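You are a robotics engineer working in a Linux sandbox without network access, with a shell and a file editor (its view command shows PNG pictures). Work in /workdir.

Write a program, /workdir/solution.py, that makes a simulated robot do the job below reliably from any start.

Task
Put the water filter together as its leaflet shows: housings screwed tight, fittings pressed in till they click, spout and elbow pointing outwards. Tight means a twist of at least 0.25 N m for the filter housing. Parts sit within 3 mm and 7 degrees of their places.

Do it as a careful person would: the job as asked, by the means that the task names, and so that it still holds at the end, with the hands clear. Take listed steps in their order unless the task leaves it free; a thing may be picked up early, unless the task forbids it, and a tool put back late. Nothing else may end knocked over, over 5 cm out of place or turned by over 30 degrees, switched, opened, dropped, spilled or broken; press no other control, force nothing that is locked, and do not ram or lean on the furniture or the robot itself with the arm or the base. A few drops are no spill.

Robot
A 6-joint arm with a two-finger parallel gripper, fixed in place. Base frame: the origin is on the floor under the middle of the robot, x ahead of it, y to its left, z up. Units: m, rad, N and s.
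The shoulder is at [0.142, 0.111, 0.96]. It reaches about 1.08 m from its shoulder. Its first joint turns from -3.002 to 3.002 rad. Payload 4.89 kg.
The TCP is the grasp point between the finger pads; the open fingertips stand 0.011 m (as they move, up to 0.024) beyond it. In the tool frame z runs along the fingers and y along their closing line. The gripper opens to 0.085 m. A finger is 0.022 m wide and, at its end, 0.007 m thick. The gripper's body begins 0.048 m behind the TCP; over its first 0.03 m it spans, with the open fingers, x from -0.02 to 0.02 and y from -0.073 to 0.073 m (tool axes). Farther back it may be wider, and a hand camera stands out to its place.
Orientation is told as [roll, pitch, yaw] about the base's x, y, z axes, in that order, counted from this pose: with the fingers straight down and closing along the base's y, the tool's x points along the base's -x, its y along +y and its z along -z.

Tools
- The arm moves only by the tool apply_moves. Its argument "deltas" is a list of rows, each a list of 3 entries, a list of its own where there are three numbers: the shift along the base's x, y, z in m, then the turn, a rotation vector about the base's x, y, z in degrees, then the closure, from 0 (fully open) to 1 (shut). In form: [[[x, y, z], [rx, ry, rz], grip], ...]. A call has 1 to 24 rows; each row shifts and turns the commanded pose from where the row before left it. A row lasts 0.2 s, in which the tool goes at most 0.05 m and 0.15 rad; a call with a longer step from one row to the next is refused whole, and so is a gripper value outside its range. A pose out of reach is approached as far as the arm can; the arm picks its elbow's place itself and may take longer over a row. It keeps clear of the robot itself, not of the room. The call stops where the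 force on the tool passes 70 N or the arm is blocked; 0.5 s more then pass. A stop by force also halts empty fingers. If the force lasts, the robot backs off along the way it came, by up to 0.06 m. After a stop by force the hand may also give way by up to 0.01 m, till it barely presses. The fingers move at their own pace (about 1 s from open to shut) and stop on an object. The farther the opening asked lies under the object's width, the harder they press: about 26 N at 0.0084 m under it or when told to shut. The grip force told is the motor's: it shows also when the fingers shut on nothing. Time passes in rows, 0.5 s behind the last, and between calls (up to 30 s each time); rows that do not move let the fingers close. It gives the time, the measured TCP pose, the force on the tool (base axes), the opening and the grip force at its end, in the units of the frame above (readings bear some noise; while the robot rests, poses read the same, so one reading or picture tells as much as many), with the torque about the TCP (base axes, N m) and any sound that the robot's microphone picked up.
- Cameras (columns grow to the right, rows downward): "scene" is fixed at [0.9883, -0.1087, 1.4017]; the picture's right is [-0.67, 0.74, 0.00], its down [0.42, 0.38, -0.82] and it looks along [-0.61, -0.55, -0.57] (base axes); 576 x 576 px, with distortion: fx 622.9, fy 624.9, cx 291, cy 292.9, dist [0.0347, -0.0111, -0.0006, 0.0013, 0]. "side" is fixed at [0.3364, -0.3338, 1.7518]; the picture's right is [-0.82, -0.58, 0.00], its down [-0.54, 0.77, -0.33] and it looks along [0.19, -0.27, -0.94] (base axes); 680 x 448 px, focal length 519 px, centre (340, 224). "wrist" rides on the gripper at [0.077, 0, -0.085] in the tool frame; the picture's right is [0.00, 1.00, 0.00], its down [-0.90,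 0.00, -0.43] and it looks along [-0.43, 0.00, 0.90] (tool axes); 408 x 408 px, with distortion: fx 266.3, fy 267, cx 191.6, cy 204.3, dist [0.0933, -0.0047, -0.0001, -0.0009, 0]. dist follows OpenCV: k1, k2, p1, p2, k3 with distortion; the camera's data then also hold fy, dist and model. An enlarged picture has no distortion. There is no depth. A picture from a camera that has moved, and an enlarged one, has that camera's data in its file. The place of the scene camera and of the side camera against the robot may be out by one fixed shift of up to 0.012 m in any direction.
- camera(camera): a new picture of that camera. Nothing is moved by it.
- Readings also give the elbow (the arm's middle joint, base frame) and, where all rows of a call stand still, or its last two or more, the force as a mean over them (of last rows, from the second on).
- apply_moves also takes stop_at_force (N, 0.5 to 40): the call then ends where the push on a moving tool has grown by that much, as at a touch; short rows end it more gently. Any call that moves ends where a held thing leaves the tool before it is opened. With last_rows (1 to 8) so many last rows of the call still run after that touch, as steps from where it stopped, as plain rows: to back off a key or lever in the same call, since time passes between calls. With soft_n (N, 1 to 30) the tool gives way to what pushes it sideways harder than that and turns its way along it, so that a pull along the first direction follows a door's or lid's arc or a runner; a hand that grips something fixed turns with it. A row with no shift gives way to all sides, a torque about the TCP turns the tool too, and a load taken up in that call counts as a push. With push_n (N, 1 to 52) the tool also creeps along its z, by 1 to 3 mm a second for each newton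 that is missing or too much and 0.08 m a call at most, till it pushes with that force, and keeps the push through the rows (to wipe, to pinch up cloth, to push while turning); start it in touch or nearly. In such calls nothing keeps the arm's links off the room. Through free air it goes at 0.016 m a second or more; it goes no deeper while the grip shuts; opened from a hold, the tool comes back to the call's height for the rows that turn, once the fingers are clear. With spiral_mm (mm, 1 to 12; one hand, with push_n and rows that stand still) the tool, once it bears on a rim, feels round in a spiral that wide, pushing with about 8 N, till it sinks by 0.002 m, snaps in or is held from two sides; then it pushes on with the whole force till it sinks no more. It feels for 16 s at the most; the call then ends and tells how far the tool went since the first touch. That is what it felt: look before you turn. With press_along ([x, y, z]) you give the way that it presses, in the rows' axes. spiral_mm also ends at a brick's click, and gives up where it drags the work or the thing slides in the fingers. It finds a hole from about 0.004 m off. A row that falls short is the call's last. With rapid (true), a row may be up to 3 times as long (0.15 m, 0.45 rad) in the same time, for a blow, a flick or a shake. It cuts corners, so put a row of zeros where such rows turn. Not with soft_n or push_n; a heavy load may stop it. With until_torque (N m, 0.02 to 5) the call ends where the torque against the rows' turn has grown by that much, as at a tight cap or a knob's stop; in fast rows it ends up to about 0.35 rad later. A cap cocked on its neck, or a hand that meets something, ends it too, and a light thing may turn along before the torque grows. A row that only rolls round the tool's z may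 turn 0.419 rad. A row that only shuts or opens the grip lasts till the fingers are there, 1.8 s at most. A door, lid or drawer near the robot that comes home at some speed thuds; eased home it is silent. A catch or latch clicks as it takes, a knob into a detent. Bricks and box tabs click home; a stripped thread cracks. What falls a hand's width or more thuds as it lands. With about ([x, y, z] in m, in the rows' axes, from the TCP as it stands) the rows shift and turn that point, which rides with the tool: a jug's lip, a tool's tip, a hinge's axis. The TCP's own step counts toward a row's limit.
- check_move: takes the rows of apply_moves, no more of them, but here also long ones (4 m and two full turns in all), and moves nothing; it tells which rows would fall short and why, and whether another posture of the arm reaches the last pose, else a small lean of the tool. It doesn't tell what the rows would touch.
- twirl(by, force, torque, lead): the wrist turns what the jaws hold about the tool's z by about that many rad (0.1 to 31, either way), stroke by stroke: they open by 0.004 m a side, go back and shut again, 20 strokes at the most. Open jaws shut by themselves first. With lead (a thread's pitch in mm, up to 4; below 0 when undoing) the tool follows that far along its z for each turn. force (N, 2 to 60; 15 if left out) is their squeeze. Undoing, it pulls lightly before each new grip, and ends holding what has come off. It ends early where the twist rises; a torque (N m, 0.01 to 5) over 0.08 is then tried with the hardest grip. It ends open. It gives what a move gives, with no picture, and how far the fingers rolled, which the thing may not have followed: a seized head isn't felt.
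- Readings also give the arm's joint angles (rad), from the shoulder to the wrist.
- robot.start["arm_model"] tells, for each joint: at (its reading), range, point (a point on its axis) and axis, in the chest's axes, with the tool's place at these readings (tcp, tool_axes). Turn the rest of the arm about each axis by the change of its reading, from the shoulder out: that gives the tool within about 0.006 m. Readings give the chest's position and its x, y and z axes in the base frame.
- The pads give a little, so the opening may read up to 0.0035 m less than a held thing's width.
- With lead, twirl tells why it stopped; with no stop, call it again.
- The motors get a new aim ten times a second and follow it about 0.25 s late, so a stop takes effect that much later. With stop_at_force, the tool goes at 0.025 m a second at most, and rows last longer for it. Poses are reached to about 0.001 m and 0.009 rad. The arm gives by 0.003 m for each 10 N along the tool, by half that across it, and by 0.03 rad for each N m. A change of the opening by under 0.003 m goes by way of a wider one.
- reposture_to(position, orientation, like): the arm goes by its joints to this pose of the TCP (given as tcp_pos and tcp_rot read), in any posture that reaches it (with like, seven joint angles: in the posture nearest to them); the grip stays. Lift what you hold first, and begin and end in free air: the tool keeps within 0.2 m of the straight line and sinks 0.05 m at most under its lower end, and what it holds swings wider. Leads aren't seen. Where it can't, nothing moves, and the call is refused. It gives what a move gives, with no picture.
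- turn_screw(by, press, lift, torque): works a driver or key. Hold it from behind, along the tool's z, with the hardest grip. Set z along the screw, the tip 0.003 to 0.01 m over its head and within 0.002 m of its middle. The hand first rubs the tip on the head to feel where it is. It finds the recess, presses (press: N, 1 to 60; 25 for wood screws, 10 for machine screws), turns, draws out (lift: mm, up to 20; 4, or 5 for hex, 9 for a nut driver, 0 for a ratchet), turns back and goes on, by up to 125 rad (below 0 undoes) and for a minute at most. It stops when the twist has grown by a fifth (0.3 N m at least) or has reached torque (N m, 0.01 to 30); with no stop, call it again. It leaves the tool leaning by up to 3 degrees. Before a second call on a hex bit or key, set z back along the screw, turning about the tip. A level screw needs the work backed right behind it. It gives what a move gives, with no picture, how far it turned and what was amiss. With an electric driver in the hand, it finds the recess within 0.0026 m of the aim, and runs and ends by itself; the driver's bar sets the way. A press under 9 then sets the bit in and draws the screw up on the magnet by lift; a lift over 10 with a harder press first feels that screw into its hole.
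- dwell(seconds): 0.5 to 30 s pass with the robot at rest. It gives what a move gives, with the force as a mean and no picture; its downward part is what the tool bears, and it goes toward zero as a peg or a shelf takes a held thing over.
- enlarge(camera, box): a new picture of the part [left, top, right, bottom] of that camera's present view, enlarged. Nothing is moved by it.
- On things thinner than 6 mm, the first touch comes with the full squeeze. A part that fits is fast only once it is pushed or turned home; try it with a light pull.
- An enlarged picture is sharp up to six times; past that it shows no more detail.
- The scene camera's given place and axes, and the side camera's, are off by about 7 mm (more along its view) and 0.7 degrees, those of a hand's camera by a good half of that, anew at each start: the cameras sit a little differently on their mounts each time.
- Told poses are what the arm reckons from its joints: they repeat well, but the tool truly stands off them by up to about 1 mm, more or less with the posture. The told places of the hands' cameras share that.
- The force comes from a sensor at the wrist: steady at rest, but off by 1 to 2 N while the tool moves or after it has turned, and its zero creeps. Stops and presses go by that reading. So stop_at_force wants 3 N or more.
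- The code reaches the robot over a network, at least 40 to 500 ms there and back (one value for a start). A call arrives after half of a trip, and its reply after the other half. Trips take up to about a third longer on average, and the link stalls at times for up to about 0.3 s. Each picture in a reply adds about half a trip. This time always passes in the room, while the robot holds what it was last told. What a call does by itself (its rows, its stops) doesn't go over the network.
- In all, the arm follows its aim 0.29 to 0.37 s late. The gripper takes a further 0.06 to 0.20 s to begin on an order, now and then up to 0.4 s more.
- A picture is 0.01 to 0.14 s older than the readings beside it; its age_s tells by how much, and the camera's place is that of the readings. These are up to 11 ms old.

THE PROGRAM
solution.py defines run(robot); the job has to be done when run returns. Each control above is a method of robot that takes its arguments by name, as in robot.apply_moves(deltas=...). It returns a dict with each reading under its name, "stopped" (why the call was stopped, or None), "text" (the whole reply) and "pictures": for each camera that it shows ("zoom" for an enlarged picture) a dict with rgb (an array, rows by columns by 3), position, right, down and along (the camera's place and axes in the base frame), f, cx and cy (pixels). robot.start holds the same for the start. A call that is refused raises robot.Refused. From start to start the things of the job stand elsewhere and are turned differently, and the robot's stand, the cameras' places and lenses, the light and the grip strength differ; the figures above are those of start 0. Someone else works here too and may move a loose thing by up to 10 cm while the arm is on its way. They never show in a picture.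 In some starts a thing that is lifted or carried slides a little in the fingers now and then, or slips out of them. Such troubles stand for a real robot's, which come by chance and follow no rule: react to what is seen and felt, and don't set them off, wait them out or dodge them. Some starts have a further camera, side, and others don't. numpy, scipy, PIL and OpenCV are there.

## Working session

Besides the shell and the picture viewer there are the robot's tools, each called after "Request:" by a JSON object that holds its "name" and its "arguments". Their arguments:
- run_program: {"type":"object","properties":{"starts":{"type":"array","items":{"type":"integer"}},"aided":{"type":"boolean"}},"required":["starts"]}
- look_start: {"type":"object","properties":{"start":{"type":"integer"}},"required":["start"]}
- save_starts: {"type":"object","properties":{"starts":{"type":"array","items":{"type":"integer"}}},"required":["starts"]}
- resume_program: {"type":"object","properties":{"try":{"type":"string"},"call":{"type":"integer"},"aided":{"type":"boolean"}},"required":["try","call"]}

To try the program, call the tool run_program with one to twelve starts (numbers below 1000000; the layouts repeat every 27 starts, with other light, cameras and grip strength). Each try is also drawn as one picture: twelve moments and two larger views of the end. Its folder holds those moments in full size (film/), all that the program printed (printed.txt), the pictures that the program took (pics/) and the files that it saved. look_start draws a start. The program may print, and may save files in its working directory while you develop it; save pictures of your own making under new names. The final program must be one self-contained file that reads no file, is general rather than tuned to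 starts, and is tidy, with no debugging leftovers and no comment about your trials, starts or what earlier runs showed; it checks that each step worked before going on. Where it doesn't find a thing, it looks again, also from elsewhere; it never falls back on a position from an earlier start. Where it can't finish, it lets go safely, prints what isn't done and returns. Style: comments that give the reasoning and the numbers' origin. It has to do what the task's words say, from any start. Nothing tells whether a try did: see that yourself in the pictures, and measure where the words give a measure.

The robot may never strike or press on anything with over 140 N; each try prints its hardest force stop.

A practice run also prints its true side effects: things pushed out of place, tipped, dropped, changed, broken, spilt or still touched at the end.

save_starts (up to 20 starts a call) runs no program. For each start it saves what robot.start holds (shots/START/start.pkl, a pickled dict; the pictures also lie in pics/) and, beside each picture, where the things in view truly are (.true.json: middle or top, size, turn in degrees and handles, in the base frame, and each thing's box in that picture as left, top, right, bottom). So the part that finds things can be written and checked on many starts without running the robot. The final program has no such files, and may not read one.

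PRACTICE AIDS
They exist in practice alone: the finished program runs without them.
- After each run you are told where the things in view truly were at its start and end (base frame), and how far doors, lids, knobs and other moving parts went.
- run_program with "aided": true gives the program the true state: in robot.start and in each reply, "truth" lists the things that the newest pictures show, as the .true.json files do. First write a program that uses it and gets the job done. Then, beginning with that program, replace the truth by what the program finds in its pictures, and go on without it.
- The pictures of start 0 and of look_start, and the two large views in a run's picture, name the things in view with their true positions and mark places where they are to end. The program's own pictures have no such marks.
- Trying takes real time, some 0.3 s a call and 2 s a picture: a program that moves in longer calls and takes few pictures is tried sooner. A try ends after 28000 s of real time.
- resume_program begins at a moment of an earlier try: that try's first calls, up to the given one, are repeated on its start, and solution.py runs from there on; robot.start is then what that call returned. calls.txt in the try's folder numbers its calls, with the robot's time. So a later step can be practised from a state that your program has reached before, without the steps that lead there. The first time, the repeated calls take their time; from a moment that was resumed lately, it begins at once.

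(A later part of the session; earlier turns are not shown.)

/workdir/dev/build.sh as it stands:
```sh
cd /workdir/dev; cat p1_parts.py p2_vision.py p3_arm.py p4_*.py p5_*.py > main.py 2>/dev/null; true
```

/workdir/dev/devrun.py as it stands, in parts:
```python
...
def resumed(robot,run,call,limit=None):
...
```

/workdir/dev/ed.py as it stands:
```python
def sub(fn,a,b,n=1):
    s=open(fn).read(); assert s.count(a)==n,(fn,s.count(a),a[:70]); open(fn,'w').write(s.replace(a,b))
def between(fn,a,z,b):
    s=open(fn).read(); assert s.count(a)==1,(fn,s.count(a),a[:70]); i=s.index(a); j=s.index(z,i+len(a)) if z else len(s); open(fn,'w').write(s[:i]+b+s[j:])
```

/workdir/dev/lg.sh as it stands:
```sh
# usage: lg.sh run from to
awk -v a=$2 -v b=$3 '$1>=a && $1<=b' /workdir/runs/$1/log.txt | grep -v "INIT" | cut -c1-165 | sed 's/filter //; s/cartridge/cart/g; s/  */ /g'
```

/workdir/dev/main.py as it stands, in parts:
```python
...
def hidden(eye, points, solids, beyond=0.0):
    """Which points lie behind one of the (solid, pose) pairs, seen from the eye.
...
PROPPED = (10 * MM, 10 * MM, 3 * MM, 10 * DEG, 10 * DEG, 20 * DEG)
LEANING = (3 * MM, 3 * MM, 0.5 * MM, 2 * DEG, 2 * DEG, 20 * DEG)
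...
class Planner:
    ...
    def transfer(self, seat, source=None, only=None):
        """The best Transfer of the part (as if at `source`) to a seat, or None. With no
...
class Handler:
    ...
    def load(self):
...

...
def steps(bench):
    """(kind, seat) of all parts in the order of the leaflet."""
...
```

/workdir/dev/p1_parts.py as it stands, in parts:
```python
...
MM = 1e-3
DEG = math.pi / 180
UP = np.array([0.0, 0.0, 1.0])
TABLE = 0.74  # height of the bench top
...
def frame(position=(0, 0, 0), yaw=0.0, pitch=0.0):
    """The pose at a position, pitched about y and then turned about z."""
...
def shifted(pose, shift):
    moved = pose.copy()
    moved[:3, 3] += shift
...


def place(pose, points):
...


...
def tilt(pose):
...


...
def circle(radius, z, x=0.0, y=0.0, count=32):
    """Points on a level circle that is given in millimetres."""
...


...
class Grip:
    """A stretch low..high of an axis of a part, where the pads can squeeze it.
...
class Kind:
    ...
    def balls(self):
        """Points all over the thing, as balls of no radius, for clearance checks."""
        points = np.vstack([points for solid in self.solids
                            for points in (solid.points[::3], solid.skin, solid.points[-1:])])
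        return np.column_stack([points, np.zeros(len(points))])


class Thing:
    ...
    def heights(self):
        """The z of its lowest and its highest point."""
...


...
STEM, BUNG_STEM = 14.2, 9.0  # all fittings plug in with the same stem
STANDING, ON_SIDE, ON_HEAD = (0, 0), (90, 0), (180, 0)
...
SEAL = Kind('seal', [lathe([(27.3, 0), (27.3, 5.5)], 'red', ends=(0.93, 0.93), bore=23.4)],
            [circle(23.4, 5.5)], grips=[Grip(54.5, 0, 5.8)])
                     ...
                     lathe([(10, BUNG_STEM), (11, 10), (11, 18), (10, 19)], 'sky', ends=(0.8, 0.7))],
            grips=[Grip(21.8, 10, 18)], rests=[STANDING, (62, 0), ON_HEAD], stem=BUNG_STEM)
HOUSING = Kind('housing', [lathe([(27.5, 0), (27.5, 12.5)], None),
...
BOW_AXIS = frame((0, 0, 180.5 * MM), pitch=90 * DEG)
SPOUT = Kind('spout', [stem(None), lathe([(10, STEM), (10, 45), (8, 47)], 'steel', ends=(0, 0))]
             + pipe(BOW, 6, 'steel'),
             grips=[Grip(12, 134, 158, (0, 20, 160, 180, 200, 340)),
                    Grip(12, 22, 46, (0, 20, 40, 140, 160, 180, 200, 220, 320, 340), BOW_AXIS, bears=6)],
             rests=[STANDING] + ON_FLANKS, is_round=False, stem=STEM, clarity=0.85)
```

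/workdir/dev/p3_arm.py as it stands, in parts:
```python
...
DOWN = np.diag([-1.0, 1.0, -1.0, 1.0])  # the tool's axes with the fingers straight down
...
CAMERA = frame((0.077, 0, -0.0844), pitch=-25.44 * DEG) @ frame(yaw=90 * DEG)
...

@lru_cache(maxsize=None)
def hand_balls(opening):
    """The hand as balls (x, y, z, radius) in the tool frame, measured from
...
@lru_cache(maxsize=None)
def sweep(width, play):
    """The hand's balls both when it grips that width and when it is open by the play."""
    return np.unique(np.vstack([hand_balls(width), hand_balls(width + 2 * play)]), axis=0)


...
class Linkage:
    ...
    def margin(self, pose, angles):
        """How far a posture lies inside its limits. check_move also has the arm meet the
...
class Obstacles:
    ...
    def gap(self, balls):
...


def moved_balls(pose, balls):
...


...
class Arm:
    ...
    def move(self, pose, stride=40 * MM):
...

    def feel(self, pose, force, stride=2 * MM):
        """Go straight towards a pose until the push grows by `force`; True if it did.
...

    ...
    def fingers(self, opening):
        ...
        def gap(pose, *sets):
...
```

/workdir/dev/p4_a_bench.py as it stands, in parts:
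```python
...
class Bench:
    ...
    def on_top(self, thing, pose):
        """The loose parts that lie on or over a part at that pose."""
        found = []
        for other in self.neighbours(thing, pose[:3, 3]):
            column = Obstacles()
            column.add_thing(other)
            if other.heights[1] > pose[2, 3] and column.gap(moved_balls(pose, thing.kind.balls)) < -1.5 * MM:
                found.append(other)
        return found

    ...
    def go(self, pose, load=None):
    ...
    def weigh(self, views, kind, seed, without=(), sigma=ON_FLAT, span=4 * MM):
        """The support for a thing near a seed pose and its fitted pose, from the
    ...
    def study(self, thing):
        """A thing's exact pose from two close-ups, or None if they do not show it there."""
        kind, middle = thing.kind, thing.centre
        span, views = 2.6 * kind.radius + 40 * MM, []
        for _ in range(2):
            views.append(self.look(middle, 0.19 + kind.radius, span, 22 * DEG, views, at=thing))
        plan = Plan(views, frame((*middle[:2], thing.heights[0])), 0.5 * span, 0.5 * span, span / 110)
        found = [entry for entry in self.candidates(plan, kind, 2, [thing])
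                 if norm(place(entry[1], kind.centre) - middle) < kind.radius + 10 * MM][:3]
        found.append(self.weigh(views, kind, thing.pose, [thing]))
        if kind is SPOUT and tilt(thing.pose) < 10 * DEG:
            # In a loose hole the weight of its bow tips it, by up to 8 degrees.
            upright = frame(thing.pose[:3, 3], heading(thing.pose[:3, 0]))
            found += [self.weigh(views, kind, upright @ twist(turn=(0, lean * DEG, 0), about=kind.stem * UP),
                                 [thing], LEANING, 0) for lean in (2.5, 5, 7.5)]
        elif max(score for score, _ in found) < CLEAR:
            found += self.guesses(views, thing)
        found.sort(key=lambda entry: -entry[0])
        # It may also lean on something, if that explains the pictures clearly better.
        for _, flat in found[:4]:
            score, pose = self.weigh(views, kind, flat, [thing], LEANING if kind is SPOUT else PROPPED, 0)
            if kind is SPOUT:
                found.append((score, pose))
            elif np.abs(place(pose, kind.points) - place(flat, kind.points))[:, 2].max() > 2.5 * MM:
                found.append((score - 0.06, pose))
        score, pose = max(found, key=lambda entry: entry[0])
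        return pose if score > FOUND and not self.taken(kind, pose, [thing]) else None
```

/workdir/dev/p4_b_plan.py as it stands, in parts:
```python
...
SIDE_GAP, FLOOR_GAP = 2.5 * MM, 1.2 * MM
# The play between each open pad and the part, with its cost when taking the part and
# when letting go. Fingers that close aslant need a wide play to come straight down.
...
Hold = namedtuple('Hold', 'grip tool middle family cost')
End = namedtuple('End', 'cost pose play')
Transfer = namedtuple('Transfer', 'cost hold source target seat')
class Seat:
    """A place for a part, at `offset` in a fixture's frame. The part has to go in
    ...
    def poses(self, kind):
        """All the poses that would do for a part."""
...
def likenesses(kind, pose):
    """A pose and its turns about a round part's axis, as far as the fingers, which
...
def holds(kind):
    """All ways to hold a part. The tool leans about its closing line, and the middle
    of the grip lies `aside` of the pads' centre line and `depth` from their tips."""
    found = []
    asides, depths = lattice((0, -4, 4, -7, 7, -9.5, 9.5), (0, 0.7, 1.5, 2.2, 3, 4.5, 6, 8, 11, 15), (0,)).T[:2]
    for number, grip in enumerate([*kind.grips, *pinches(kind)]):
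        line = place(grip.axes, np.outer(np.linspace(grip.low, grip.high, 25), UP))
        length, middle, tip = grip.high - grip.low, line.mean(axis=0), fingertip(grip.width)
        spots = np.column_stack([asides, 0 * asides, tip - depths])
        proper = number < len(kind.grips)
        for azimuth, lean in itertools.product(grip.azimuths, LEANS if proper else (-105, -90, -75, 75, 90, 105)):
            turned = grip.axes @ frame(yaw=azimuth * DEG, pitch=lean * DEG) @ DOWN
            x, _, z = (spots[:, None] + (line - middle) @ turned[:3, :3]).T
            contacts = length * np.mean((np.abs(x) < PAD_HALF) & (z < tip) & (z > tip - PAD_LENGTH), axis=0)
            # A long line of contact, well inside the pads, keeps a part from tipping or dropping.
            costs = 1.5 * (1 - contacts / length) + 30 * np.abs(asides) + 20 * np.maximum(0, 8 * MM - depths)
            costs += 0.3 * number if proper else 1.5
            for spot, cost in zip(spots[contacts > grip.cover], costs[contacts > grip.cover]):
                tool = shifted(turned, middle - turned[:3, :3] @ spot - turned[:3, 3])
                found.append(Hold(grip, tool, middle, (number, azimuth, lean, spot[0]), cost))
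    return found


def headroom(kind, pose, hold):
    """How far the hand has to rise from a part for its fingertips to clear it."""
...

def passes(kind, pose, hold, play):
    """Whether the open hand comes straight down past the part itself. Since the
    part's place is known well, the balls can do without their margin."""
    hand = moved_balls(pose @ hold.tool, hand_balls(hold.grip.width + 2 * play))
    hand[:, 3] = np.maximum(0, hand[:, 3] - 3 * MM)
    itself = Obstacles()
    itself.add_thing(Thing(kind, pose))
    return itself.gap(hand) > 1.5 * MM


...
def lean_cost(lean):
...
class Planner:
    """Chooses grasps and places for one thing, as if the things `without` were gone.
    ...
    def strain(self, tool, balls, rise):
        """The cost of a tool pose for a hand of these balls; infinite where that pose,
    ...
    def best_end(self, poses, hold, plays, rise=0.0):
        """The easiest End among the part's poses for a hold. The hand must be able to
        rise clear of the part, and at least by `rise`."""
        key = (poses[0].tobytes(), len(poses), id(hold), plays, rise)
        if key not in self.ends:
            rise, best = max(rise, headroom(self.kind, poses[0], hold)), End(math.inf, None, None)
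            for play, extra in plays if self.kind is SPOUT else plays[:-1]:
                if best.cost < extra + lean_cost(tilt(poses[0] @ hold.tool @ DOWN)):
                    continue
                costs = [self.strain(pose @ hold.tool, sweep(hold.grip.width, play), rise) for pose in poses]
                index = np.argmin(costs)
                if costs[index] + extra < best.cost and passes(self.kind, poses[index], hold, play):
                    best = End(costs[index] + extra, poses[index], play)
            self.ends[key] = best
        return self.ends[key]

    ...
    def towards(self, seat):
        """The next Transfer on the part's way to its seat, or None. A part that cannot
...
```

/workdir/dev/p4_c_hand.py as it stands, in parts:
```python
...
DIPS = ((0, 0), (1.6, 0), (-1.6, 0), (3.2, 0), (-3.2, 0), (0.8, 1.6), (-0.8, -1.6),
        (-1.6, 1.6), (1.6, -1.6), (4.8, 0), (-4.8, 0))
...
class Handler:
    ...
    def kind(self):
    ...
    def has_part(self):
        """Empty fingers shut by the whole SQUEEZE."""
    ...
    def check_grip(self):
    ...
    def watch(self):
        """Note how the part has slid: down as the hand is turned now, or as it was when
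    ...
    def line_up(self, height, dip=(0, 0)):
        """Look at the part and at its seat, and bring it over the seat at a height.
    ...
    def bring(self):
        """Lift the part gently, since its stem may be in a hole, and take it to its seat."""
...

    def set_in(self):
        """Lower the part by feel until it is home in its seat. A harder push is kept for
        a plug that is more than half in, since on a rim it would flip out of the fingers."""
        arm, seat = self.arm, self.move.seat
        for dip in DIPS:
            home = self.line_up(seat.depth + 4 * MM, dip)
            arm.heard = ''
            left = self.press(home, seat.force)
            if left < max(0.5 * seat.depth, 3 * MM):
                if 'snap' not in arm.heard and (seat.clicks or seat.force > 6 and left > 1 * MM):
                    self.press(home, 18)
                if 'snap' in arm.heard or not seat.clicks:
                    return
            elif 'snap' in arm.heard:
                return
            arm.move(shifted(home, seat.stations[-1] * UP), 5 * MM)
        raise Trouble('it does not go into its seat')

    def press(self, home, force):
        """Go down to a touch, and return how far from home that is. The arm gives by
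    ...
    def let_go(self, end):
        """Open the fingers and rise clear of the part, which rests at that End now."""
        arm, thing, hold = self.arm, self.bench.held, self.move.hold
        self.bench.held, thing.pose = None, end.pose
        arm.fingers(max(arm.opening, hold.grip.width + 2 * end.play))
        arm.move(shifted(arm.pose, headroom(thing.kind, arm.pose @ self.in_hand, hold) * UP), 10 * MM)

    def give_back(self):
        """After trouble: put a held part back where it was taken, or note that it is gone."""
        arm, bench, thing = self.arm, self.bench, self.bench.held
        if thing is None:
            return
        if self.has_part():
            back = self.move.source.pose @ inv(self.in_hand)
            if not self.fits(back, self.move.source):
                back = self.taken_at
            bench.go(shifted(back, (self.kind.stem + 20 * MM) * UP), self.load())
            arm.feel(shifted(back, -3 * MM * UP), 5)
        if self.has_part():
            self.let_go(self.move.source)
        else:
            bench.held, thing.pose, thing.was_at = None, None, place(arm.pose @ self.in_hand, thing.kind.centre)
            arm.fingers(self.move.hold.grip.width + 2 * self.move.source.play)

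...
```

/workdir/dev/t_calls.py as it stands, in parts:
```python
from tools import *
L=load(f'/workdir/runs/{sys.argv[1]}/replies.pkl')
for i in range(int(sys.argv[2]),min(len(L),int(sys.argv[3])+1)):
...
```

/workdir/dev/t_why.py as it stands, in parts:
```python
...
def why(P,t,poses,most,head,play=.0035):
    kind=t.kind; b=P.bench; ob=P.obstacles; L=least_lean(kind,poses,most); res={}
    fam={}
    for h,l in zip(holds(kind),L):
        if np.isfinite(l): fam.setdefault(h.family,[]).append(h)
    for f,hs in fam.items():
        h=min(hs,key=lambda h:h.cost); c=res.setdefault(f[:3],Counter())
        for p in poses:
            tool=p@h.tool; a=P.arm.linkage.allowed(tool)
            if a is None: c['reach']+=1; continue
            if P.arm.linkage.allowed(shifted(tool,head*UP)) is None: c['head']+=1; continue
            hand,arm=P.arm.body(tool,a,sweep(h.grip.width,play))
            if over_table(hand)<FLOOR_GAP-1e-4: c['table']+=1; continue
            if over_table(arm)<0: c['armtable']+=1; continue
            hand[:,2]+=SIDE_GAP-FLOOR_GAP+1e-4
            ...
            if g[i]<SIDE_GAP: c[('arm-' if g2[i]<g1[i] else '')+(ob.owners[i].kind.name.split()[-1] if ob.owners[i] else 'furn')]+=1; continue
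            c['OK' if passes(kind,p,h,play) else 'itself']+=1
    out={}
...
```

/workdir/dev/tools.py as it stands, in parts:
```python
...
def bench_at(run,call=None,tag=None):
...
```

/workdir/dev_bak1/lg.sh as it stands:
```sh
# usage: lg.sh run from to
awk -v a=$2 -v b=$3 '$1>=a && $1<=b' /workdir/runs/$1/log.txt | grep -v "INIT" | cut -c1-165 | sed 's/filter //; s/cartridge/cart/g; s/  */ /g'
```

View /workdir/m.png

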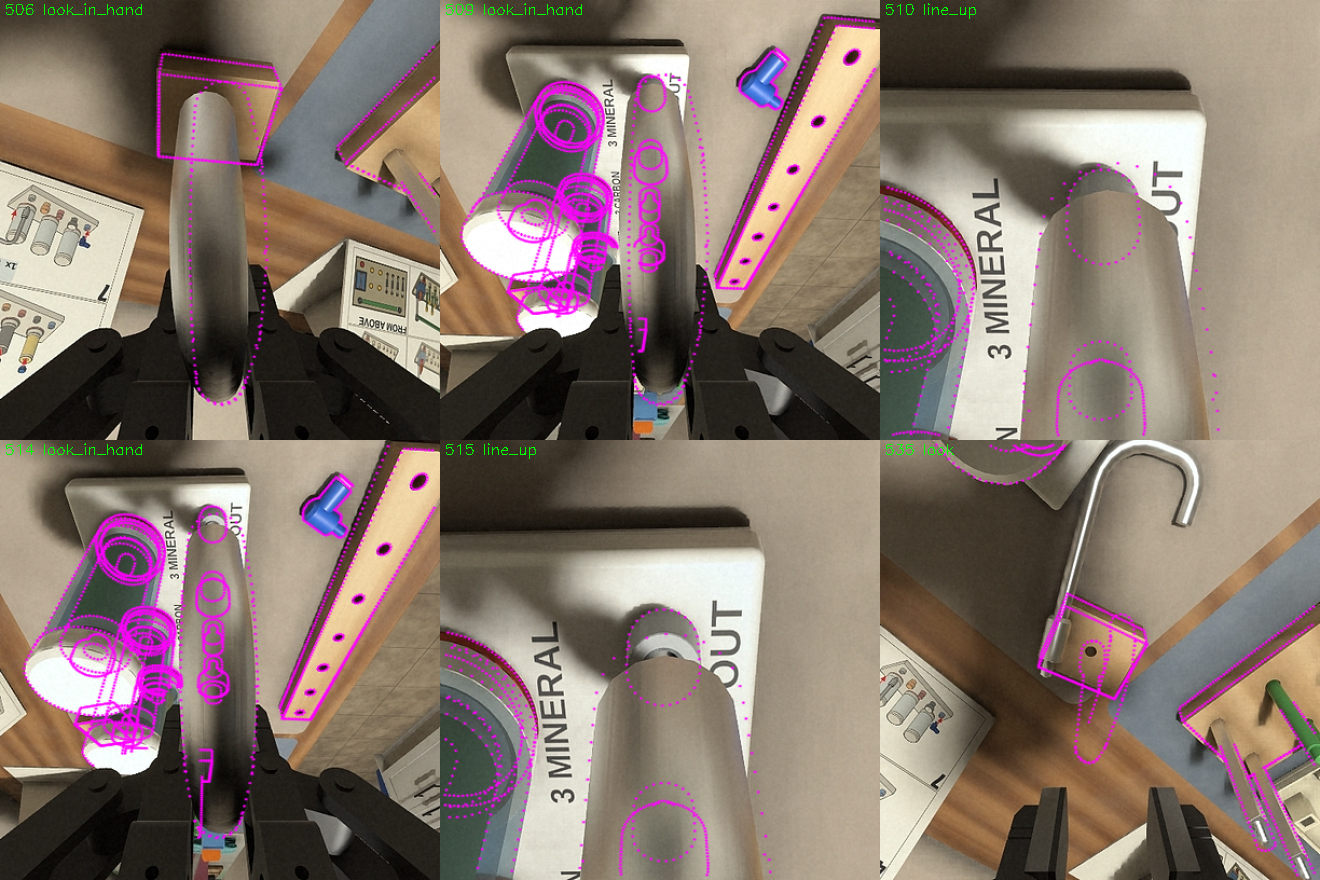

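```bash
cd /workdir/dev; sh lg.sh 021_start9 85 175 | cut -c1-140 | grep -v sight; grep -A8 "take spout" /workdir/runs/021_start[59]/log.txt | cut -d: -f2- | cut -c1-150 | sed 's/.*log.txt//'; python3 t_pics.py 021_start9 101 102 150 151 167 575
```

```text
 88 167 study seal True best 0.92 moved[0.3 0.5 0.0]err[0.1 -0.7 -0.2] tilt 0/0
 88 167 take seal cost 1.6 0,0,0,0 lean 0,0 play 0.006 -> ('base', '[0.0 27.0 28.0]')
 97 183 hover [0.0 0.3] open 54.3/54.5 settle [0.9 -0.5 -0.0] [-0.8 -0.5 -0.1] score 0.91 err[0.0 -0.8 -1.3] tilt 1/0
 100 188 watch best 0.83 slid [0.0 0.0 0.0] [0.0 0.0 -0.0] open 54.3 err[-0.0 -1.2 -1.2] tilt 0/1
 103 194 press 4 left [-0.5 0.5 16.4] F [0.2 0.1 -0.5] []
 105 196 watch best 0.83 slid [0.0 0.0 0.0] [0.0 0.0 0.0] open 54.3 err[-0.3 -1.2 -2.0] tilt 0/1
 108 201 press 4 left [0.3 1.3 16.9] F [0.1 0.1 -0.4] []
 110 203 watch best 0.83 slid [0.0 0.0 0.0] [-0.0 0.0 0.0] open 54.3 err[-0.2 -1.6 -1.3] tilt 0/1
 113 208 press 4 left [0.1 0.6 18.1] F [0.5 -0.4 0.3] []
 115 210 watch best 0.83 slid [0.0 0.0 0.0] [0.0 0.0 0.0] open 54.3 err[0.3 -1.1 -1.7] tilt 0/1
 118 215 press 4 left [-0.5 0.6 18.3] F [-0.7 0.3 -0.1] []
 120 217 watch best 0.83 slid [0.0 0.0 0.0] [0.0 0.0 -0.0] open 54.3 err[-0.0 -1.5 -1.7] tilt 0/1
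 123 222 press 4 left [0.3 0.8 19.9] F [-0.1 0.4 -0.1] []
 125 224 watch best 0.83 slid [0.0 0.0 0.0] [0.0 0.0 0.0] open 54.3 err[0.5 -0.7 -1.9] tilt 0/1
 128 230 press 4 left [-0.6 -0.0 16.9] F [-0.2 0.3 0.6] []
 130 232 watch best 0.85 slid [0.0 0.0 0.0] [0.0 0.0 0.0] open 54.3 err[0.5 -1.0 -1.4] tilt 0/1
 133 237 press 4 left [0.3 0.2 18.2] F [-0.1 0.1 0.2] []
 135 239 watch best 0.85 slid [0.0 0.0 0.0] [0.0 0.0 -0.0] open 54.3 err[0.2 -1.6 -1.3] tilt 0/2
 138 245 press 4 left [0.4 -0.3 17.5] F [0.0 -0.8 -0.2] []
 140 247 watch best 0.84 slid [0.0 0.0 0.0] [0.0 0.0 0.0] open 54.3 err[0.1 -0.9 -1.6] tilt 0/2
 143 252 press 4 left [-0.4 1.0 18.1] F [0.1 0.2 -0.3] []
 145 254 watch best 0.83 slid [0.0 0.0 0.0] [-0.0 0.0 0.0] open 54.3 err[0.1 -1.3 -1.1] tilt 0/1
 148 259 press 4 left [-0.7 1.3 19.1] F [-0.1 0.2 0.1] []
 150 261 watch best 0.83 slid [0.0 0.0 0.0] [0.0 0.0 0.0] open 54.3 err[0.5 -0.7 -1.2] tilt 0/2
 153 266 press 4 left [0.5 0.2 19.7] F [-0.3 0.5 0.2] []
 154 268 TROUBLE in set_in it does not go into its seat
 162 286 base best 0.79 [-0.1 0.2] -0.0 err[-0.4 -0.9 0.0] tilt 0/0
 167 302 study seal True best 0.93 moved[-0.1 -0.2 -0.0]err[-0.0 -0.9 -0.2] tilt 0/0
 167 302 take seal cost 1.6 0,0,0,0 lean 0,0 play 0.006 -> ('base', '[0.0 27.0 28.0]')
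 175 316 hover [0.1 0.1] open 54.0/54.5 settle [-0.2 -0.7 -0.0] [-0.4 -0.6 0.3] score 0.90 err[-0.1 -1.4 -1.3] tilt 1/1
 114  226 take spout cost 0.9 0,180,-30,0 lean 32,30 play 0.006 -> ('spout block', '[0.0 0.0 15.8]')
- 123  247   hover [0.0 -0.5] open 12.0/12.0 settle [-1.0 -1.5 0.2] [-0.3 0.3 -0.3] score 0.68 
- 126  253   watch best 0.66 slid [0.0 -0.0 0.0] [0.0 -0.0 0.0] open 12.0 
- 127  253   sight [0.8 -1.0]
- 129  259   press 6 left [-1.0 -0.2 12.6] F [0.5 0.4 0.0] []
- 131  261   watch best 0.66 slid [0.0 0.0 0.0] [0.0 -0.0 -0.0] open 12.0 
- 132  261   sight [0.8 -0.8]
- 134  267   press 6 left [0.2 -1.4 12.5] F [0.2 -0.1 1.1] []
- 136  268   watch best 0.66 slid [0.0 0.0 0.0] [0.0 -0.0 -0.0] open 12.0 
--
 526 1287 take spout cost 0.4 0,180,-15,0 lean 18,15 play 0.006 -> ('filter base', '[110.0 -40.0 29.0]')
- 535 1306   hover [-0.3 -0.6] open 12.0/12.0 settle [-1.5 -0.5 -0.2] [0.4 -0.1 -0.5] score 0.81 
- 538 1314   watch best 0.69 slid [0.1 2.7 -0.5] [3.0 0.1 -0.2] open 12.0 
- 539 1314   sight [0.0 0.0]
- 541 1320   press 10 left [0.3 -0.1 12.1] F [0.5 0.1 0.0] []
- 543 1322   watch best 0.74 slid [0.0 0.0 0.0] [0.0 -0.0 0.0] open 12.0 
- 544 1322   sight [0.0 0.0]
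- 546 1328   press 10 left [0.7 0.2 12.5] F [0.2 0.3 1.1] []
- 548 1330   watch best 0.71 slid [0.0 0.0 0.0] [0.0 0.0 -0.0] open 12.0 
--
 517 1210 take spout cost 1.3 0,0,38,0 lean 40,38 play 0.006 -> ('filter base', '[110.0 -40.0 29.0]')
- 526 1231   hover [0.3 -0.1] open 12.0/12.0 settle [0.4 0.4 0.1] [-0.2 -0.0 1.8] score 0.79 
- 529 1238   watch best 0.85 slid [0.0 0.0 -0.0] [0.0 -0.0 -0.0] open 12.0 
- 530 1238   sight [0.0 0.0]
- 532 1246   press 10 left [-0.5 2.1 -0.8] F [-2.8 2.9 0.4] ['snap']
- 536 1254   sight [-1.7 1.6]
- 536 1254   inspect ok best 0.75 
- 536 1254 MOUNT spout True real 996
- 541 1266 study inlet elbow True best 0.62 moved[0.3 0.8 -0.0]err[-0.3 -1.0 0.4] tilt 90/90
```

View /workdir/m.png

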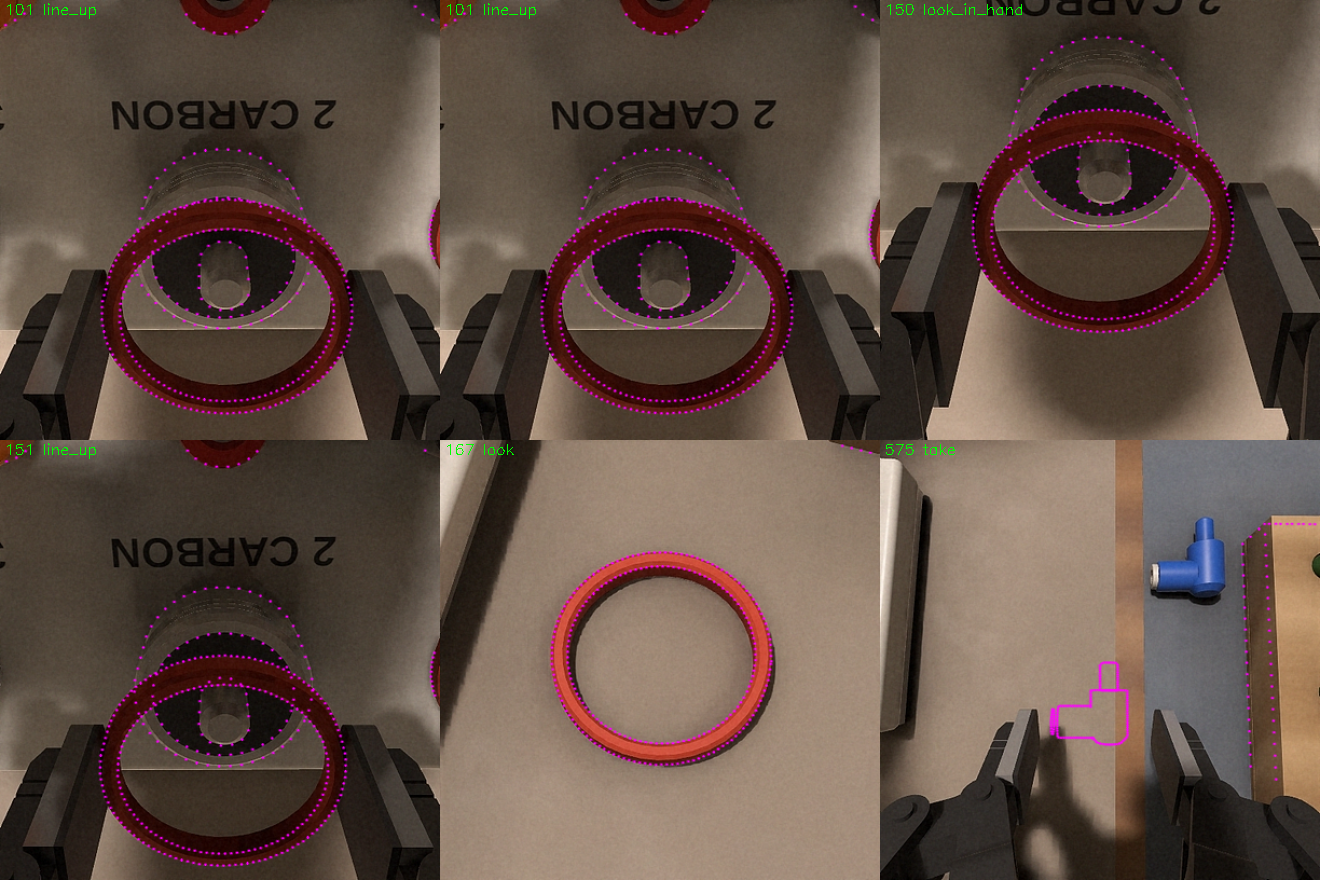

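```bash
cd /workdir/dev; grep -v "sight\|watch\|inspect\|MOUNT\|base best" /workdir/runs/021_start5/log.txt | cut -c1-150 | sed 's/  */ /g' | awk '$1>=60 && $1<=345' | grep -v "INIT [hmcs]\|hover"; cat > t_track.py <<'E'
from tools import *
L=load(f'/workdir/runs/{sys.argv[1]}/replies.pkl'); last={}
for i,(n,k,r) in enumerate(L[:int(sys.argv[4])]):
    s=sorted((np.round(t['centre'],3).tolist(),t['tilt']) for t in r.get('truth') or [] if sys.argv[2] in t['name'])
    new=[x for x in s if not any(norm(np.subtract(x[0],y[0]))<.002 and abs(x[1]-y[1])<4 for y in last.get('s',[]))]
    if new and i>=int(sys.argv[3]): print(i,n,new)
    last['s']=last.get('s',[])+new
E
python3 t_track.py 021_start5 bung 0 200
```

```text
 61 104 search; lost: []
 61 104 mount [0.4 -1.0 -9.5]
 61 104 INIT filter base [559.2 440.8 771.0]err[0.2 1.8 -0.0] tilt 0/0
 61 104 INIT pressure meter [398.5 200.6 759.5]err[0.5 1.6 -0.5] tilt 0/0
 61 104 INIT valve [470.3 678.1 757.0]
 61 104 INIT flush stopper [444.1 290.5 756.0]err[0.1 1.5 -0.0] tilt 0/0
 61 104 INIT inlet elbow [452.4 391.3 749.4]err[1.4 2.3 0.4] tilt 90/90
 61 104 INIT bung [633.8 683.9 749.5]err[-0.2 1.9 0.5] tilt 0/0
 61 104 INIT bung [719.2 436.2 749.5]err[0.2 2.2 0.5] tilt 180/180
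 61 104 INIT bung [452.0 459.5 749.5]err[-0.0 1.5 0.5] tilt 0/0
 65 118 study seal True best 0.87 moved[0.1 -0.2 0.0]err[0.0 1.8 -0.2] tilt 0/0
 65 118 take seal cost 1.6 0,0,0,0 lean 0,0 play 0.006 -> ('filter base', '[-88.0 27.0 28.0]')
 79 146 press 4 left [-0.2 -0.6 -0.0] F [-0.4 0.1 0.0] []
 87 166 study seal True best 0.87 moved[0.4 -0.0 0.0]err[0.7 1.1 -0.2] tilt 0/0
 87 166 take seal cost 1.6 0,0,0,0 lean 0,0 play 0.006 -> ('filter base', '[0.0 27.0 28.0]')
 101 193 press 4 left [-0.7 -0.9 0.0] F [0.1 -0.1 -0.2] []
 110 218 study seal True best 0.91 moved[0.7 -0.1 0.0]err[0.6 1.9 -0.2] tilt 0/0
 114 226 study spout True best 0.81 moved[-1.1 -0.6 0.3]
 114 226 take spout cost 0.9 0,180,-30,0 lean 32,30 play 0.006 -> ('spout block', '[0.0 0.0 15.8]')
 129 259 press 6 left [-1.0 -0.2 12.6] F [0.5 0.4 0.0] []
 134 267 press 6 left [0.2 -1.4 12.5] F [0.2 -0.1 1.1] []
 139 274 press 6 left [0.1 -0.4 12.6] F [0.1 -0.3 0.7] []
 144 282 press 6 left [-1.4 0.1 12.5] F [-0.3 0.4 0.7] []
 149 292 press 6 left [-1.0 -0.4 -2.4] F [0.1 -0.1 -0.4] []
 157 312 study seal True best 0.83 moved[-0.5 0.3 -0.0]err[0.1 2.2 -0.2] tilt 0/0
 157 312 take seal cost 1.9 0,0,0,-4 lean 0,0 play 0.006 -> ('filter base', '[88.0 27.0 28.0]')
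 171 340 press 4 left [-0.6 -1.2 0.0] F [-0.1 0.6 0.5] []
 180 362 study sediment cartridge True best 0.82 moved[-0.0 0.3 -0.0]err[0.1 1.2 -0.0] tilt 0/0
 180 362 take sediment cartridge cost 0.2 0,0,8,0 lean 8,8 play 0.006 -> ('filter base', '[-88.0 27.0 47.8]')
 196 400 press 6 left [-0.8 -0.9 -0.1] F [0.0 -0.7 0.3] []
 205 420 study carbon cartridge True best 0.79 moved[-0.1 0.3 -0.0]err[0.3 1.3 -0.0] tilt 0/0
 205 420 take carbon cartridge cost 0.0 0,0,0,0 lean 0,0 play 0.006 -> ('filter base', '[0.0 27.0 47.8]')
 219 449 press 6 left [-0.4 -0.7 0.7] F [-0.4 0.2 0.2] []
 227 465 study mineral cartridge True best 0.84 moved[-0.4 0.2 -0.0]err[-0.2 1.8 -0.0] tilt 0/0
 227 465 take mineral cartridge cost 0.0 0,0,0,0 lean 0,0 play 0.006 -> ('filter base', '[88.0 27.0 47.8]')
 241 492 press 6 left [-0.4 -0.7 0.5] F [-0.5 -0.1 0.3] []
 252 520 study bung True best 0.89 moved[0.5 -0.0 -0.0]err[0.5 1.4 0.5] tilt 0/0
 252 520 take bung cost 1.0 0,0,0,0 lean 0,0 play 0.006 -> ('sediment cartridge', '[0.0 0.0 89.0]')
 266 547 press 8 left [-0.1 -0.3 -1.0] F [-0.3 0.3 0.7] []
 275 567 study bung True best 0.96 moved[0.0 0.2 0.0]err[-0.2 2.1 0.5] tilt 0/0
 275 567 take bung cost 1.0 0,0,0,0 lean 0,0 play 0.006 -> ('carbon cartridge', '[0.0 0.0 89.0]')
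 289 596 press 8 left [-0.1 -1.0 -0.3] F [-0.1 0.0 0.5] []
 298 614 study bung True best 0.94 moved[0.1 0.5 -2.8]err[1.3 2.7 -2.3] tilt 179/180
 298 614 TROUBLE in advance found no way to take it
 306 635 study bung True best 0.94 moved[-1.1 -0.9 2.3]err[0.2 1.8 0.1] tilt 179/180
 306 635 take bung cost 2.3 0,0,150,4 lean 29,38 play 0.006 -> ('rack', '[101.2 310.0 16.9]')
 320 667 press 4.0 left [0.2 -0.6 -0.1] F [0.3 -0.5 0.6] []
 326 681 study bung True best 0.81 moved[0.4 10.4 -3.9]err[0.3 0.5 0.5] tilt 62/61
 326 681 take bung cost 3.1 0,0,-60,10 lean 2,60 play 0.006 -> ('mineral cartridge', '[0.0 0.0 89.0]')
 341 713 press 8 left [-0.2 -1.2 6.4] F [-0.4 0.0 -0.1] []
0 start [([0.452, 0.458, 0.749], 0), ([0.634, 0.682, 0.749], 0), ([0.719, 0.434, 0.749], 180)]
```

```bash
cd /workdir/dev; cat > x.py <<'E'
from ed import *
sub('p1_parts.py',"rests=[STANDING, (62, 0), ON_HEAD], stem=BUNG_STEM)","rests=[STANDING, (62, 0), ON_SIDE, ON_HEAD], stem=BUNG_STEM)")
sub('p1_parts.py',"""        points = np.vstack([points for solid in self.solids
                            for points in (solid.points[::3], solid.skin, solid.points[-1:])])
""","""        points = np.vstack([points for solid in self.solids
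                            for points in (solid.points[::3], solid.skin, solid.points[-1:])] + list(self.marks))
""")
sub('p1_parts.py',"""                    Grip(12, 22, 46, (0, 20, 40, 140, 160, 180, 200, 220, 320, 340), BOW_AXIS, bears=6)],
""","""                    Grip(12, 22, 46, (0, 20, 40, 140, 160, 180, 200, 220, 320, 340), BOW_AXIS, bears=6),
                    Grip(12, 76, 104, (90, 270))],
""")
sub('p4_a_bench.py',"""            if other.heights[1] > pose[2, 3] and column.gap(moved_balls(pose, thing.kind.balls)) < -1.5 * MM:
""","""            # A seal on its way up catches under any head that it so much as grazes.
            least = 1 * MM if thing.kind is SEAL and other.kind.stem else -1.5 * MM
            if other.heights[1] > pose[2, 3] and column.gap(moved_balls(pose, thing.kind.balls)) < least:
""")
between('p4_a_bench.py',"            if kind is SPOUT:\n                found.append((score, pose))","        score, pose = max(found","""            before, after = place(flat, kind.points)[:, 2], place(pose, kind.points)[:, 2]
            if kind is SPOUT and tilt(flat) < 10 * DEG:
                found.append((score, pose))
            elif np.abs(after - before).max() > 2.5 * MM and after.min() > TABLE - 1 * MM:
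                found.append((score - 0.06, pose))
""")
sub('p4_a_bench.py',"""            score, pose = self.weigh(views, kind, flat, [thing], LEANING if kind is SPOUT else PROPPED, 0)
""","""            in_hole = kind is SPOUT and tilt(flat) < 10 * DEG
            score, pose = self.weigh(views, kind, flat, [thing], LEANING if in_hole else PROPPED, 0)
""")
sub('p4_a_bench.py',"""            if kind is SPOUT and tilt(flat) < 10 * DEG:
                found.append((score, pose))""","""            if in_hole:
                found.append((score, pose))""")
# plays
between('p4_b_plan.py',"# The play between each open pad","LEANS =","""# The play between each open pad and the part, how far the hand backs out before it rises,
# and the cost of both, when taking a part and when letting go. Only the spout needs the
# later ones: fingers that close aslant on it need a wide play, and its bow overhangs them.
TAKING = ((6 * MM, 0.0, 0.0), (3.5 * MM, 0.0, 0.5), (15 * MM, 0.0, 0.3))
LEAVING = ((3.5 * MM, 0.0, 0.0), (15 * MM, 0.0, 0.3), (3.5 * MM, 55 * MM, 0.6))
""")
sub('p4_b_plan.py',"End = namedtuple('End', 'cost pose play')","End = namedtuple('End', 'cost pose play back')")
between('p4_b_plan.py',"            rise, best = max(rise, headroom","            self.ends[key] = best","""            rise, best = max(rise, headroom(self.kind, poses[0], hold)), End(math.inf, None, None, None)
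            for play, back, extra in plays:
                if (best.cost < extra + lean_cost(tilt(poses[0] @ hold.tool @ DOWN))
                        or self.kind is not SPOUT and play + back > 6 * MM):
                    continue
                costs = [self.strain(pose @ hold.tool, sweep(hold.grip.width, play, back), rise) for pose in poses]
                index = np.argmin(costs)
                if costs[index] + extra < best.cost and passes(self.kind, poses[index], hold, play, back):
                    best = End(costs[index] + extra, poses[index], play, back)
""")
sub('p4_b_plan.py','''def passes(kind, pose, hold, play):
    """Whether the open hand comes straight down past the part itself. Since the
    part's place is known well, the balls can do without their margin."""
    hand = moved_balls(pose @ hold.tool, hand_balls(hold.grip.width + 2 * play))
''','''def passes(kind, pose, hold, play, back):
    """Whether the open hand, `back` from its grip, goes straight up past the part itself.
    Since the part's place is known well, the balls can do without their margin."""
    hand = moved_balls(pose @ hold.tool @ frame(-back * UP), hand_balls(hold.grip.width + 2 * play))
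''')
sub('p3_arm.py','''def sweep(width, play):
    """The hand's balls both when it grips that width and when it is open by the play."""
    return np.unique(np.vstack([hand_balls(width), hand_balls(width + 2 * play)]), axis=0)
''','''def sweep(width, play, back=0.0):
    """The hand's balls when it grips that width, is open by the play, and has backed out."""
    opened = hand_balls(width + 2 * play)
    return np.unique(np.vstack([hand_balls(width), opened, opened - (0, 0, back, 0)]), axis=0)
''')
sub('p4_b_plan.py',"""            x, _, z = (spots[:, None]""","""            eye = middle + turned[:3, :3] @ CAMERA[:3, 3]
            if kind is SPOUT and hides_stem(eye):
                continue
            x, _, z = (spots[:, None]""")
sub('p4_b_plan.py','''@lru_cache(maxsize=None)
def holds(kind):''','''def hides_stem(eye):
    """Whether the spout's bow gets between the camera and the stem that it has to watch."""
    bow = [(solid, np.eye(4)) for solid in SPOUT.solids[3:]]
    return hidden(eye, np.vstack([circle(25, 0, count=8), circle(10, 45, count=8)]), bow).any()


@lru_cache(maxsize=None)
def holds(kind):''')
sub('p4_c_hand.py',"""        arm.move(shifted(arm.pose, headroom(thing.kind, arm.pose @ self.in_hand, hold) * UP), 10 * MM)
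""","""        rise = headroom(thing.kind, arm.pose @ self.in_hand, hold)
        if end.back:
            arm.move(arm.pose @ frame(-end.back * UP), 10 * MM)
        arm.move(shifted(arm.pose, rise * UP), 10 * MM)
""")
between('p4_c_hand.py',"    def give_back(self):","        if self.has_part():\n            self.let_go(self.move.source)",'''    def origin(self):
        """The seat from which the held part was taken; its stem may have been in a hole."""
        bench, pose = self.bench, self.move.source.pose
        block = bench.block
        fixture = block if block.pose is not None and norm((block.pose - pose)[:2, 3]) < 10 * MM else bench.rack
        sunk = tilt(pose) < 0.2 and pose[2, 3] > TABLE + 3 * MM
        return Seat(fixture, inv(fixture.pose) @ pose, sunk * self.kind.stem / MM)

    def give_back(self):
        """After trouble: put a held part back where it was taken, or note that it is gone."""
        arm, bench, thing = self.arm, self.bench, self.bench.held
        if thing is None:
            return
        try:
            self.check_grip()
            self.move = self.move._replace(target=self.move.source, seat=self.origin())
            self.bring()
            self.set_in()
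        except Trouble:
            if self.has_part():  # however it sits in the fingers, the hand itself fits there
                bench.go(shifted(self.taken_at, (self.kind.stem + 20 * MM) * UP), self.load())
                arm.feel(shifted(self.taken_at, -3 * MM * UP), 5)
''')
between('p4_c_hand.py',"    def set_in(self):","            if left < max(0.5",'''    def set_in(self):
        """Lower the part by feel until it is home in its seat. A harder push is kept for a
        part that is past the chamfer, since on a rim it would flip out of the fingers."""
        arm, seat = self.arm, self.move.seat
        for dip in DIPS:
            home = self.line_up(seat.depth + 4 * MM, dip)
            arm.heard = ''
            left = self.press(home, seat.force)
            if 0.5 * seat.depth < left < seat.depth - 2.6 * MM:
                left = self.press(home, seat.force + 4)
''')
E
python3 x.py; sh build.sh; sed -i 's/passes(kind,p,h,play)/passes(kind,p,h,play,0)/' t_why.py
cat > x.py <<'E'
from t_why import *
print(sorted({h.family[:2] for h in holds(SPOUT) if h.family[0]<3}))
for g in range(3):
  for az in (0,20,90,160,180,270): print(g,az,sorted({h.family[2] for h in holds(SPOUT) if h.family[:2]==(g,az)}))
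b=bench_at('021_start11',548); kind,seat=list(steps(b))[sum(t.mounted for t in b.things)]
t=[t for t in b.things if t.kind is SPOUT][0]
for k in range(3):
    t0=time.time(); P=Planner(b,t); m=P.towards(seat)
    if m is None: print(why(P,t,likenesses(kind,t.pose),62*DEG,.03)); break
    print(m.cost,m.hold.family,m.target.play,m.target.back,m.seat.fixture.kind.name,time.time()-t0); t.pose=m.target.pose
    if m.seat is seat: break
E
python3 x.py
```

```text
[(0, 0), (0, 20), (0, 160), (0, 180), (0, 200), (0, 340), (1, 0), (1, 20), (1, 40), (1, 140), (1, 160), (1, 180), (1, 200), (1, 220), (1, 320), (1, 340), (2, 90), (2, 270)]
0 0 [-180, -165, -150, -135, -128, -120, -105, -90, -75, -60, -53, -45, -38, -30, -22, -15, -8, 0, 8, 15, 22, 30, 120, 128, 135, 150, 165, 180]
0 20 [-180, -165, -150, -135, -128, -120, -105, -90, -75, -60, -53, -45, -38, -30, -22, -15, -8, 0, 8, 15, 22, 30, 75, 90, 105, 120, 128, 135, 150, 165, 180]
0 90 []
0 160 [-180, -165, -150, -135, -128, -120, -105, -90, -75, -60, -53, -45, -38, -30, -22, -15, -8, 0, 8, 15, 60, 75, 90, 105, 120, 128, 135, 150, 165, 180]
0 180 [-180, -165, -150, -135, -128, -120, -105, -90, -75, -60, -53, -45, -38, 60, 75, 90, 105, 120, 128, 135, 150, 165, 180]
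0 270 []
1 0 [-180, -165, -150, -135, -128, -120, -105, -90, 30, 38, 45, 53, 60, 75, 90, 105, 120, 128, 135, 150, 165, 180]
1 20 [-180, -165, -150, -135, -128, -120, -105, -90, -75, -60, -53, -45, -38, -30, -22, -15, -8, 30, 38, 45, 53, 60, 75, 90, 105, 120, 128, 135, 150, 165, 180]
1 90 []
1 160 [-180, -165, -150, -135, -128, -120, -105, -90, -75, -60, -53, -45, -38, -30, -22, -15, -8, 0, 8, 15, 22, 30, 38, 45, 53, 60, 90, 105, 120, 128, 135, 150, 165, 180]
1 180 [-180, -165, -150, -135, -128, -120, -105, -90, -75, -60, -53, -45, -38, -30, -22, -15, -8, 0, 8, 15, 22, 30, 38, 45, 53, 165, 180]
1 270 []
2 0 []
2 20 []
2 90 [-180, -165, -150, -135, -128, -120, -105, -90, -75, -60, -53, -45, -38, -30, -22, -15, -8, 0, 8, 15, 22, 30, 53, 60, 75, 90, 105, 120, 128, 135, 150, 165, 180]
2 160 []
2 180 []
2 270 [-180, -165, -150, -135, -128, -120, -105, -90, -75, -60, -53, -45, -38, -30, -22, -15, -8, 0, 8, 15, 22, 30, 53, 60, 75, 90, 105, 120, 128, 135, 150, 165, 180]
1.5042869666060683 (2, 270, 90, np.float64(0.0)) 0.0035 0.0 rack 1.4519574642181396
3.669684414321235 (2, 270, 75, np.float64(0.0)) 0.0035 0.055 rack 1.1872093677520752
0.05589388329244544 (0, 0, 0, np.float64(0.0)) 0.0035 0.0 filter base 0.01676034927368164
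```

```bash
cd /workdir/dev; cat > x.py <<'E'
from t_why import *
b=bench_at('021_start11',548); kind,seat=list(steps(b))[sum(t.mounted for t in b.things)]
t=[t for t in b.things if t.kind is SPOUT][0]
print(tilt(t.pose)/DEG,t.heights)
P=Planner(b,t); print(why(P,t,[t.pose],62*DEG,.03)[:900])
m=P.towards(seat); t.pose=m.target.pose; P=Planner(b,t); print(t.centre)
print(why(P,t,[t.pose],62*DEG,.03)[:900])
for s in P.stands:
    m=P.transfer(s); print(s.fixture.kind.name,m and (m.cost,m.hold.family,m.hold.cost,m.source.cost,m.target.cost))
E
python3 x.py
```

```text
96.13165587931684 (np.float64(0.7337759683501611), np.float64(0.7701492076975324))
2,90 reach -150..-38; 2,270 OK [90]; 2,270 arm-housing/housing/table [75]; 2,270 housing/table [53, 60]; 2,270 reach 105..150
[ 0.24528798 -0.66954664  0.75000002]
2,90 reach -150..-30; 2,270 OK 75..135; 2,270 arm-furn [53, 60]; 2,270 reach [150]; 2,270 table [30]
rack (np.float64(3.6722450954197843), (2, 270, 75, np.float64(0.0)), np.float64(1.0), np.float64(0.17326695250875981), np.float64(2.4989781429110245))
rack (np.float64(3.6710395926840818), (2, 270, 75, np.float64(0.0)), np.float64(1.0), np.float64(0.17326695250875981), np.float64(2.497772640175322))
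rack (np.float64(3.6713751781974815), (2, 270, 75, np.float64(0.0)), np.float64(1.0), np.float64(0.17326695250875981), np.float64(2.4981082256887217))
rack (np.float64(3.669684414321235), (2, 270, 75, np.float64(0.0)), np.float64(1.0), np.float64(0.17326695250875981), np.float64(2.496417461812475))
spout block None
```

```bash
cd /workdir; cat > solution.py <<'E'
import sys; sys.path.insert(0,'/workdir/dev')
import devrun
def run(robot):
    devrun.resumed(robot,'021_start11',561)
E
tail -3 runs/021_start11/calls.txt | cut -c1-150; grep -n "^ *561" runs/021_start11/calls.txt | cut -c1-150
```

```text
565 1209.3 s enlarge
566 1209.5 s enlarge
567 1211.4 s apply_moves
561:561 1204.8 s enlarge
```

Request:
{"name": "resume_program", "arguments": {"try": "021_start11", "call": 561, "aided": true}}

```text
start 11: the program ran to its end; ended at 1400 s after 107 calls; force stops 0; side effects: none; picture: runs/022_start11/film.png
truly, at the start (base frame, m): filter base middle [0.483, -0.62, 0.771], turned -176.0 degrees; housing seal middle [0.617, -0.78, 0.743], turned 100.0 degrees; sediment cartridge middle [0.803, -0.497, 0.789], turned -87.0 degrees; cartridge bung middle [0.698, -0.509, 0.749], turned 131.0 degrees; housing seal middle [0.511, -0.786, 0.743], turned -175.0 degrees; carbon cartridge middle [0.672, -0.656, 0.789], turned -60.0 degrees; cartridge bung middle [0.291, -0.399, 0.749], turned 132.0 degrees; housing seal middle [0.427, -0.785, 0.743], turned 0.0 degrees; mineral cartridge middle [0.75, -0.614, 0.789], turned 95.0 degrees; cartridge bung middle [0.581, -0.395, 0.749], turned 59.0 degrees; filter housing middle [0.264, -0.476, 0.809], turned 10.0 degrees; filter housing middle [0.283, -0.66, 0.809], turned 150.0 degrees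; filter housing middle [0.321, -0.771, 0.809], turned -97.0 degrees; inlet elbow middle [0.368, -0.488, 0.749], turned -29.0 degrees; pressure meter middle [0.555, -0.472, 0.76], turned -176.0 degrees; flush stopper middle [0.264, -0.579, 0.756], turned -30.0 degrees
truly, at the end (base frame, m): filter base middle [0.483, -0.62, 0.771], turned -176.0 degrees; housing seal middle [0.397, -0.652, 0.771], turned 86.0 degrees; sediment cartridge middle [0.573, -0.641, 0.837], turned -99.0 degrees; cartridge bung middle [0.574, -0.64, 0.886], turned 128.0 degrees; housing seal middle [0.484, -0.647, 0.771], turned -171.0 degrees; carbon cartridge middle [0.485, -0.647, 0.837], turned -41.0 degrees; cartridge bung middle [0.397, -0.653, 0.886], turned 119.0 degrees; housing seal middle [0.572, -0.641, 0.771], turned 13.0 degrees; mineral cartridge middle [0.397, -0.653, 0.837], turned 75.0 degrees; cartridge bung middle [0.485, -0.647, 0.886], turned 80.0 degrees; filter housing middle [0.485, -0.647, 0.844], turned 23.0 degrees; filter housing middle [0.397, -0.652, 0.844], turned 169.0 degrees; filter housing middle [0.573, -0.641, 0.844], turned -86.0 degrees; inlet elbow middle [0.368, -0.488, 0.749], turned -29.0 degrees; pressure meter middle [0.535, -0.576, 0.789], turned -17.0 degrees; flush stopper middle [0.48, -0.58, 0.785], turned -26.0 degrees
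spout: found no way to take it
spout: found no way to take it
spout: stopped in row 8: the held thing left the tool; the commanded pose is now the measured one
spout: found no free way for the arm
spout: found no free way for the arm
spout: found no free way for the arm
```

```bash
cd /workdir/dev; sh lg.sh 022_start11 0 900 | cut -c1-160
```

```text
 565 1211 study spout True best 0.71 moved[-58.9 -38.4 -0.0]
 565 1211 TROUBLE in advance found no way to take it
 575 1230 base best 0.75 [0.0 0.0] 0.0 err[0.4 0.3 0.0] tilt 0/0
 579 1238 study spout True best 0.52 moved[32.0 83.0 -0.0]
 579 1238 TROUBLE in advance found no way to take it
 588 1251 base best 0.87 [0.0 0.0] 0.0 err[0.4 0.3 0.0] tilt 0/0
 592 1260 study spout True best 0.54 moved[20.7 -39.7 0.0]
 592 1260 take spout cost 1.8 2,270,90,0 lean 0,0 play 0.006 -> ('rack', '[283.7 323.3 10.0]')
 600 1274 hover [5.6 0.4] open 11.7/12.0 settle [0.6 0.0 0.0] [0.0 -0.0 1.3] score 0.43 
 602 1278 TROUBLE in bring stopped in row 8: the held thing left the tool; the commanded pose is now the measured one
 618 1301 study spout True best 0.85 moved[-64.7 -8.3 0.0]
 618 1301 search; lost: []
 627 1312 base best 0.86 [-0.2 0.1] 0.0 err[0.2 0.4 0.0] tilt 0/0
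 632 1327 study spout True best 1.00 moved[61.1 5.6 0.0]
 632 1327 take spout cost 1.8 2,90,-90,-4 lean 0,0 play 0.006 -> ('rack', '[216.3 136.8 10.0]')
 633 1330 TROUBLE in take found no free way for the arm
 643 1350 base best 0.73 [0.0 0.0] 0.0 err[0.2 0.4 0.0] tilt 0/0
 647 1358 study spout True best 0.74 moved[4.2 2.7 -0.0]
 647 1358 take spout cost 1.6 2,90,-90,0 lean 0,0 play 0.006 -> ('rack', '[216.3 136.8 10.0]')
 648 1361 TROUBLE in take found no free way for the arm
 657 1374 base best 0.87 [0.0 0.1] 0.0 err[0.3 0.5 0.0] tilt 0/0
 661 1382 study spout True best 0.82 moved[-66.9 -9.5 -0.0]
 661 1382 take spout cost 1.6 2,270,-90,0 lean 0,0 play 0.006 -> ('rack', '[207.9 140.2 10.0]')
 662 1393 TROUBLE in take found no free way for the arm
 662 1393 MOUNT spout False real 172
```

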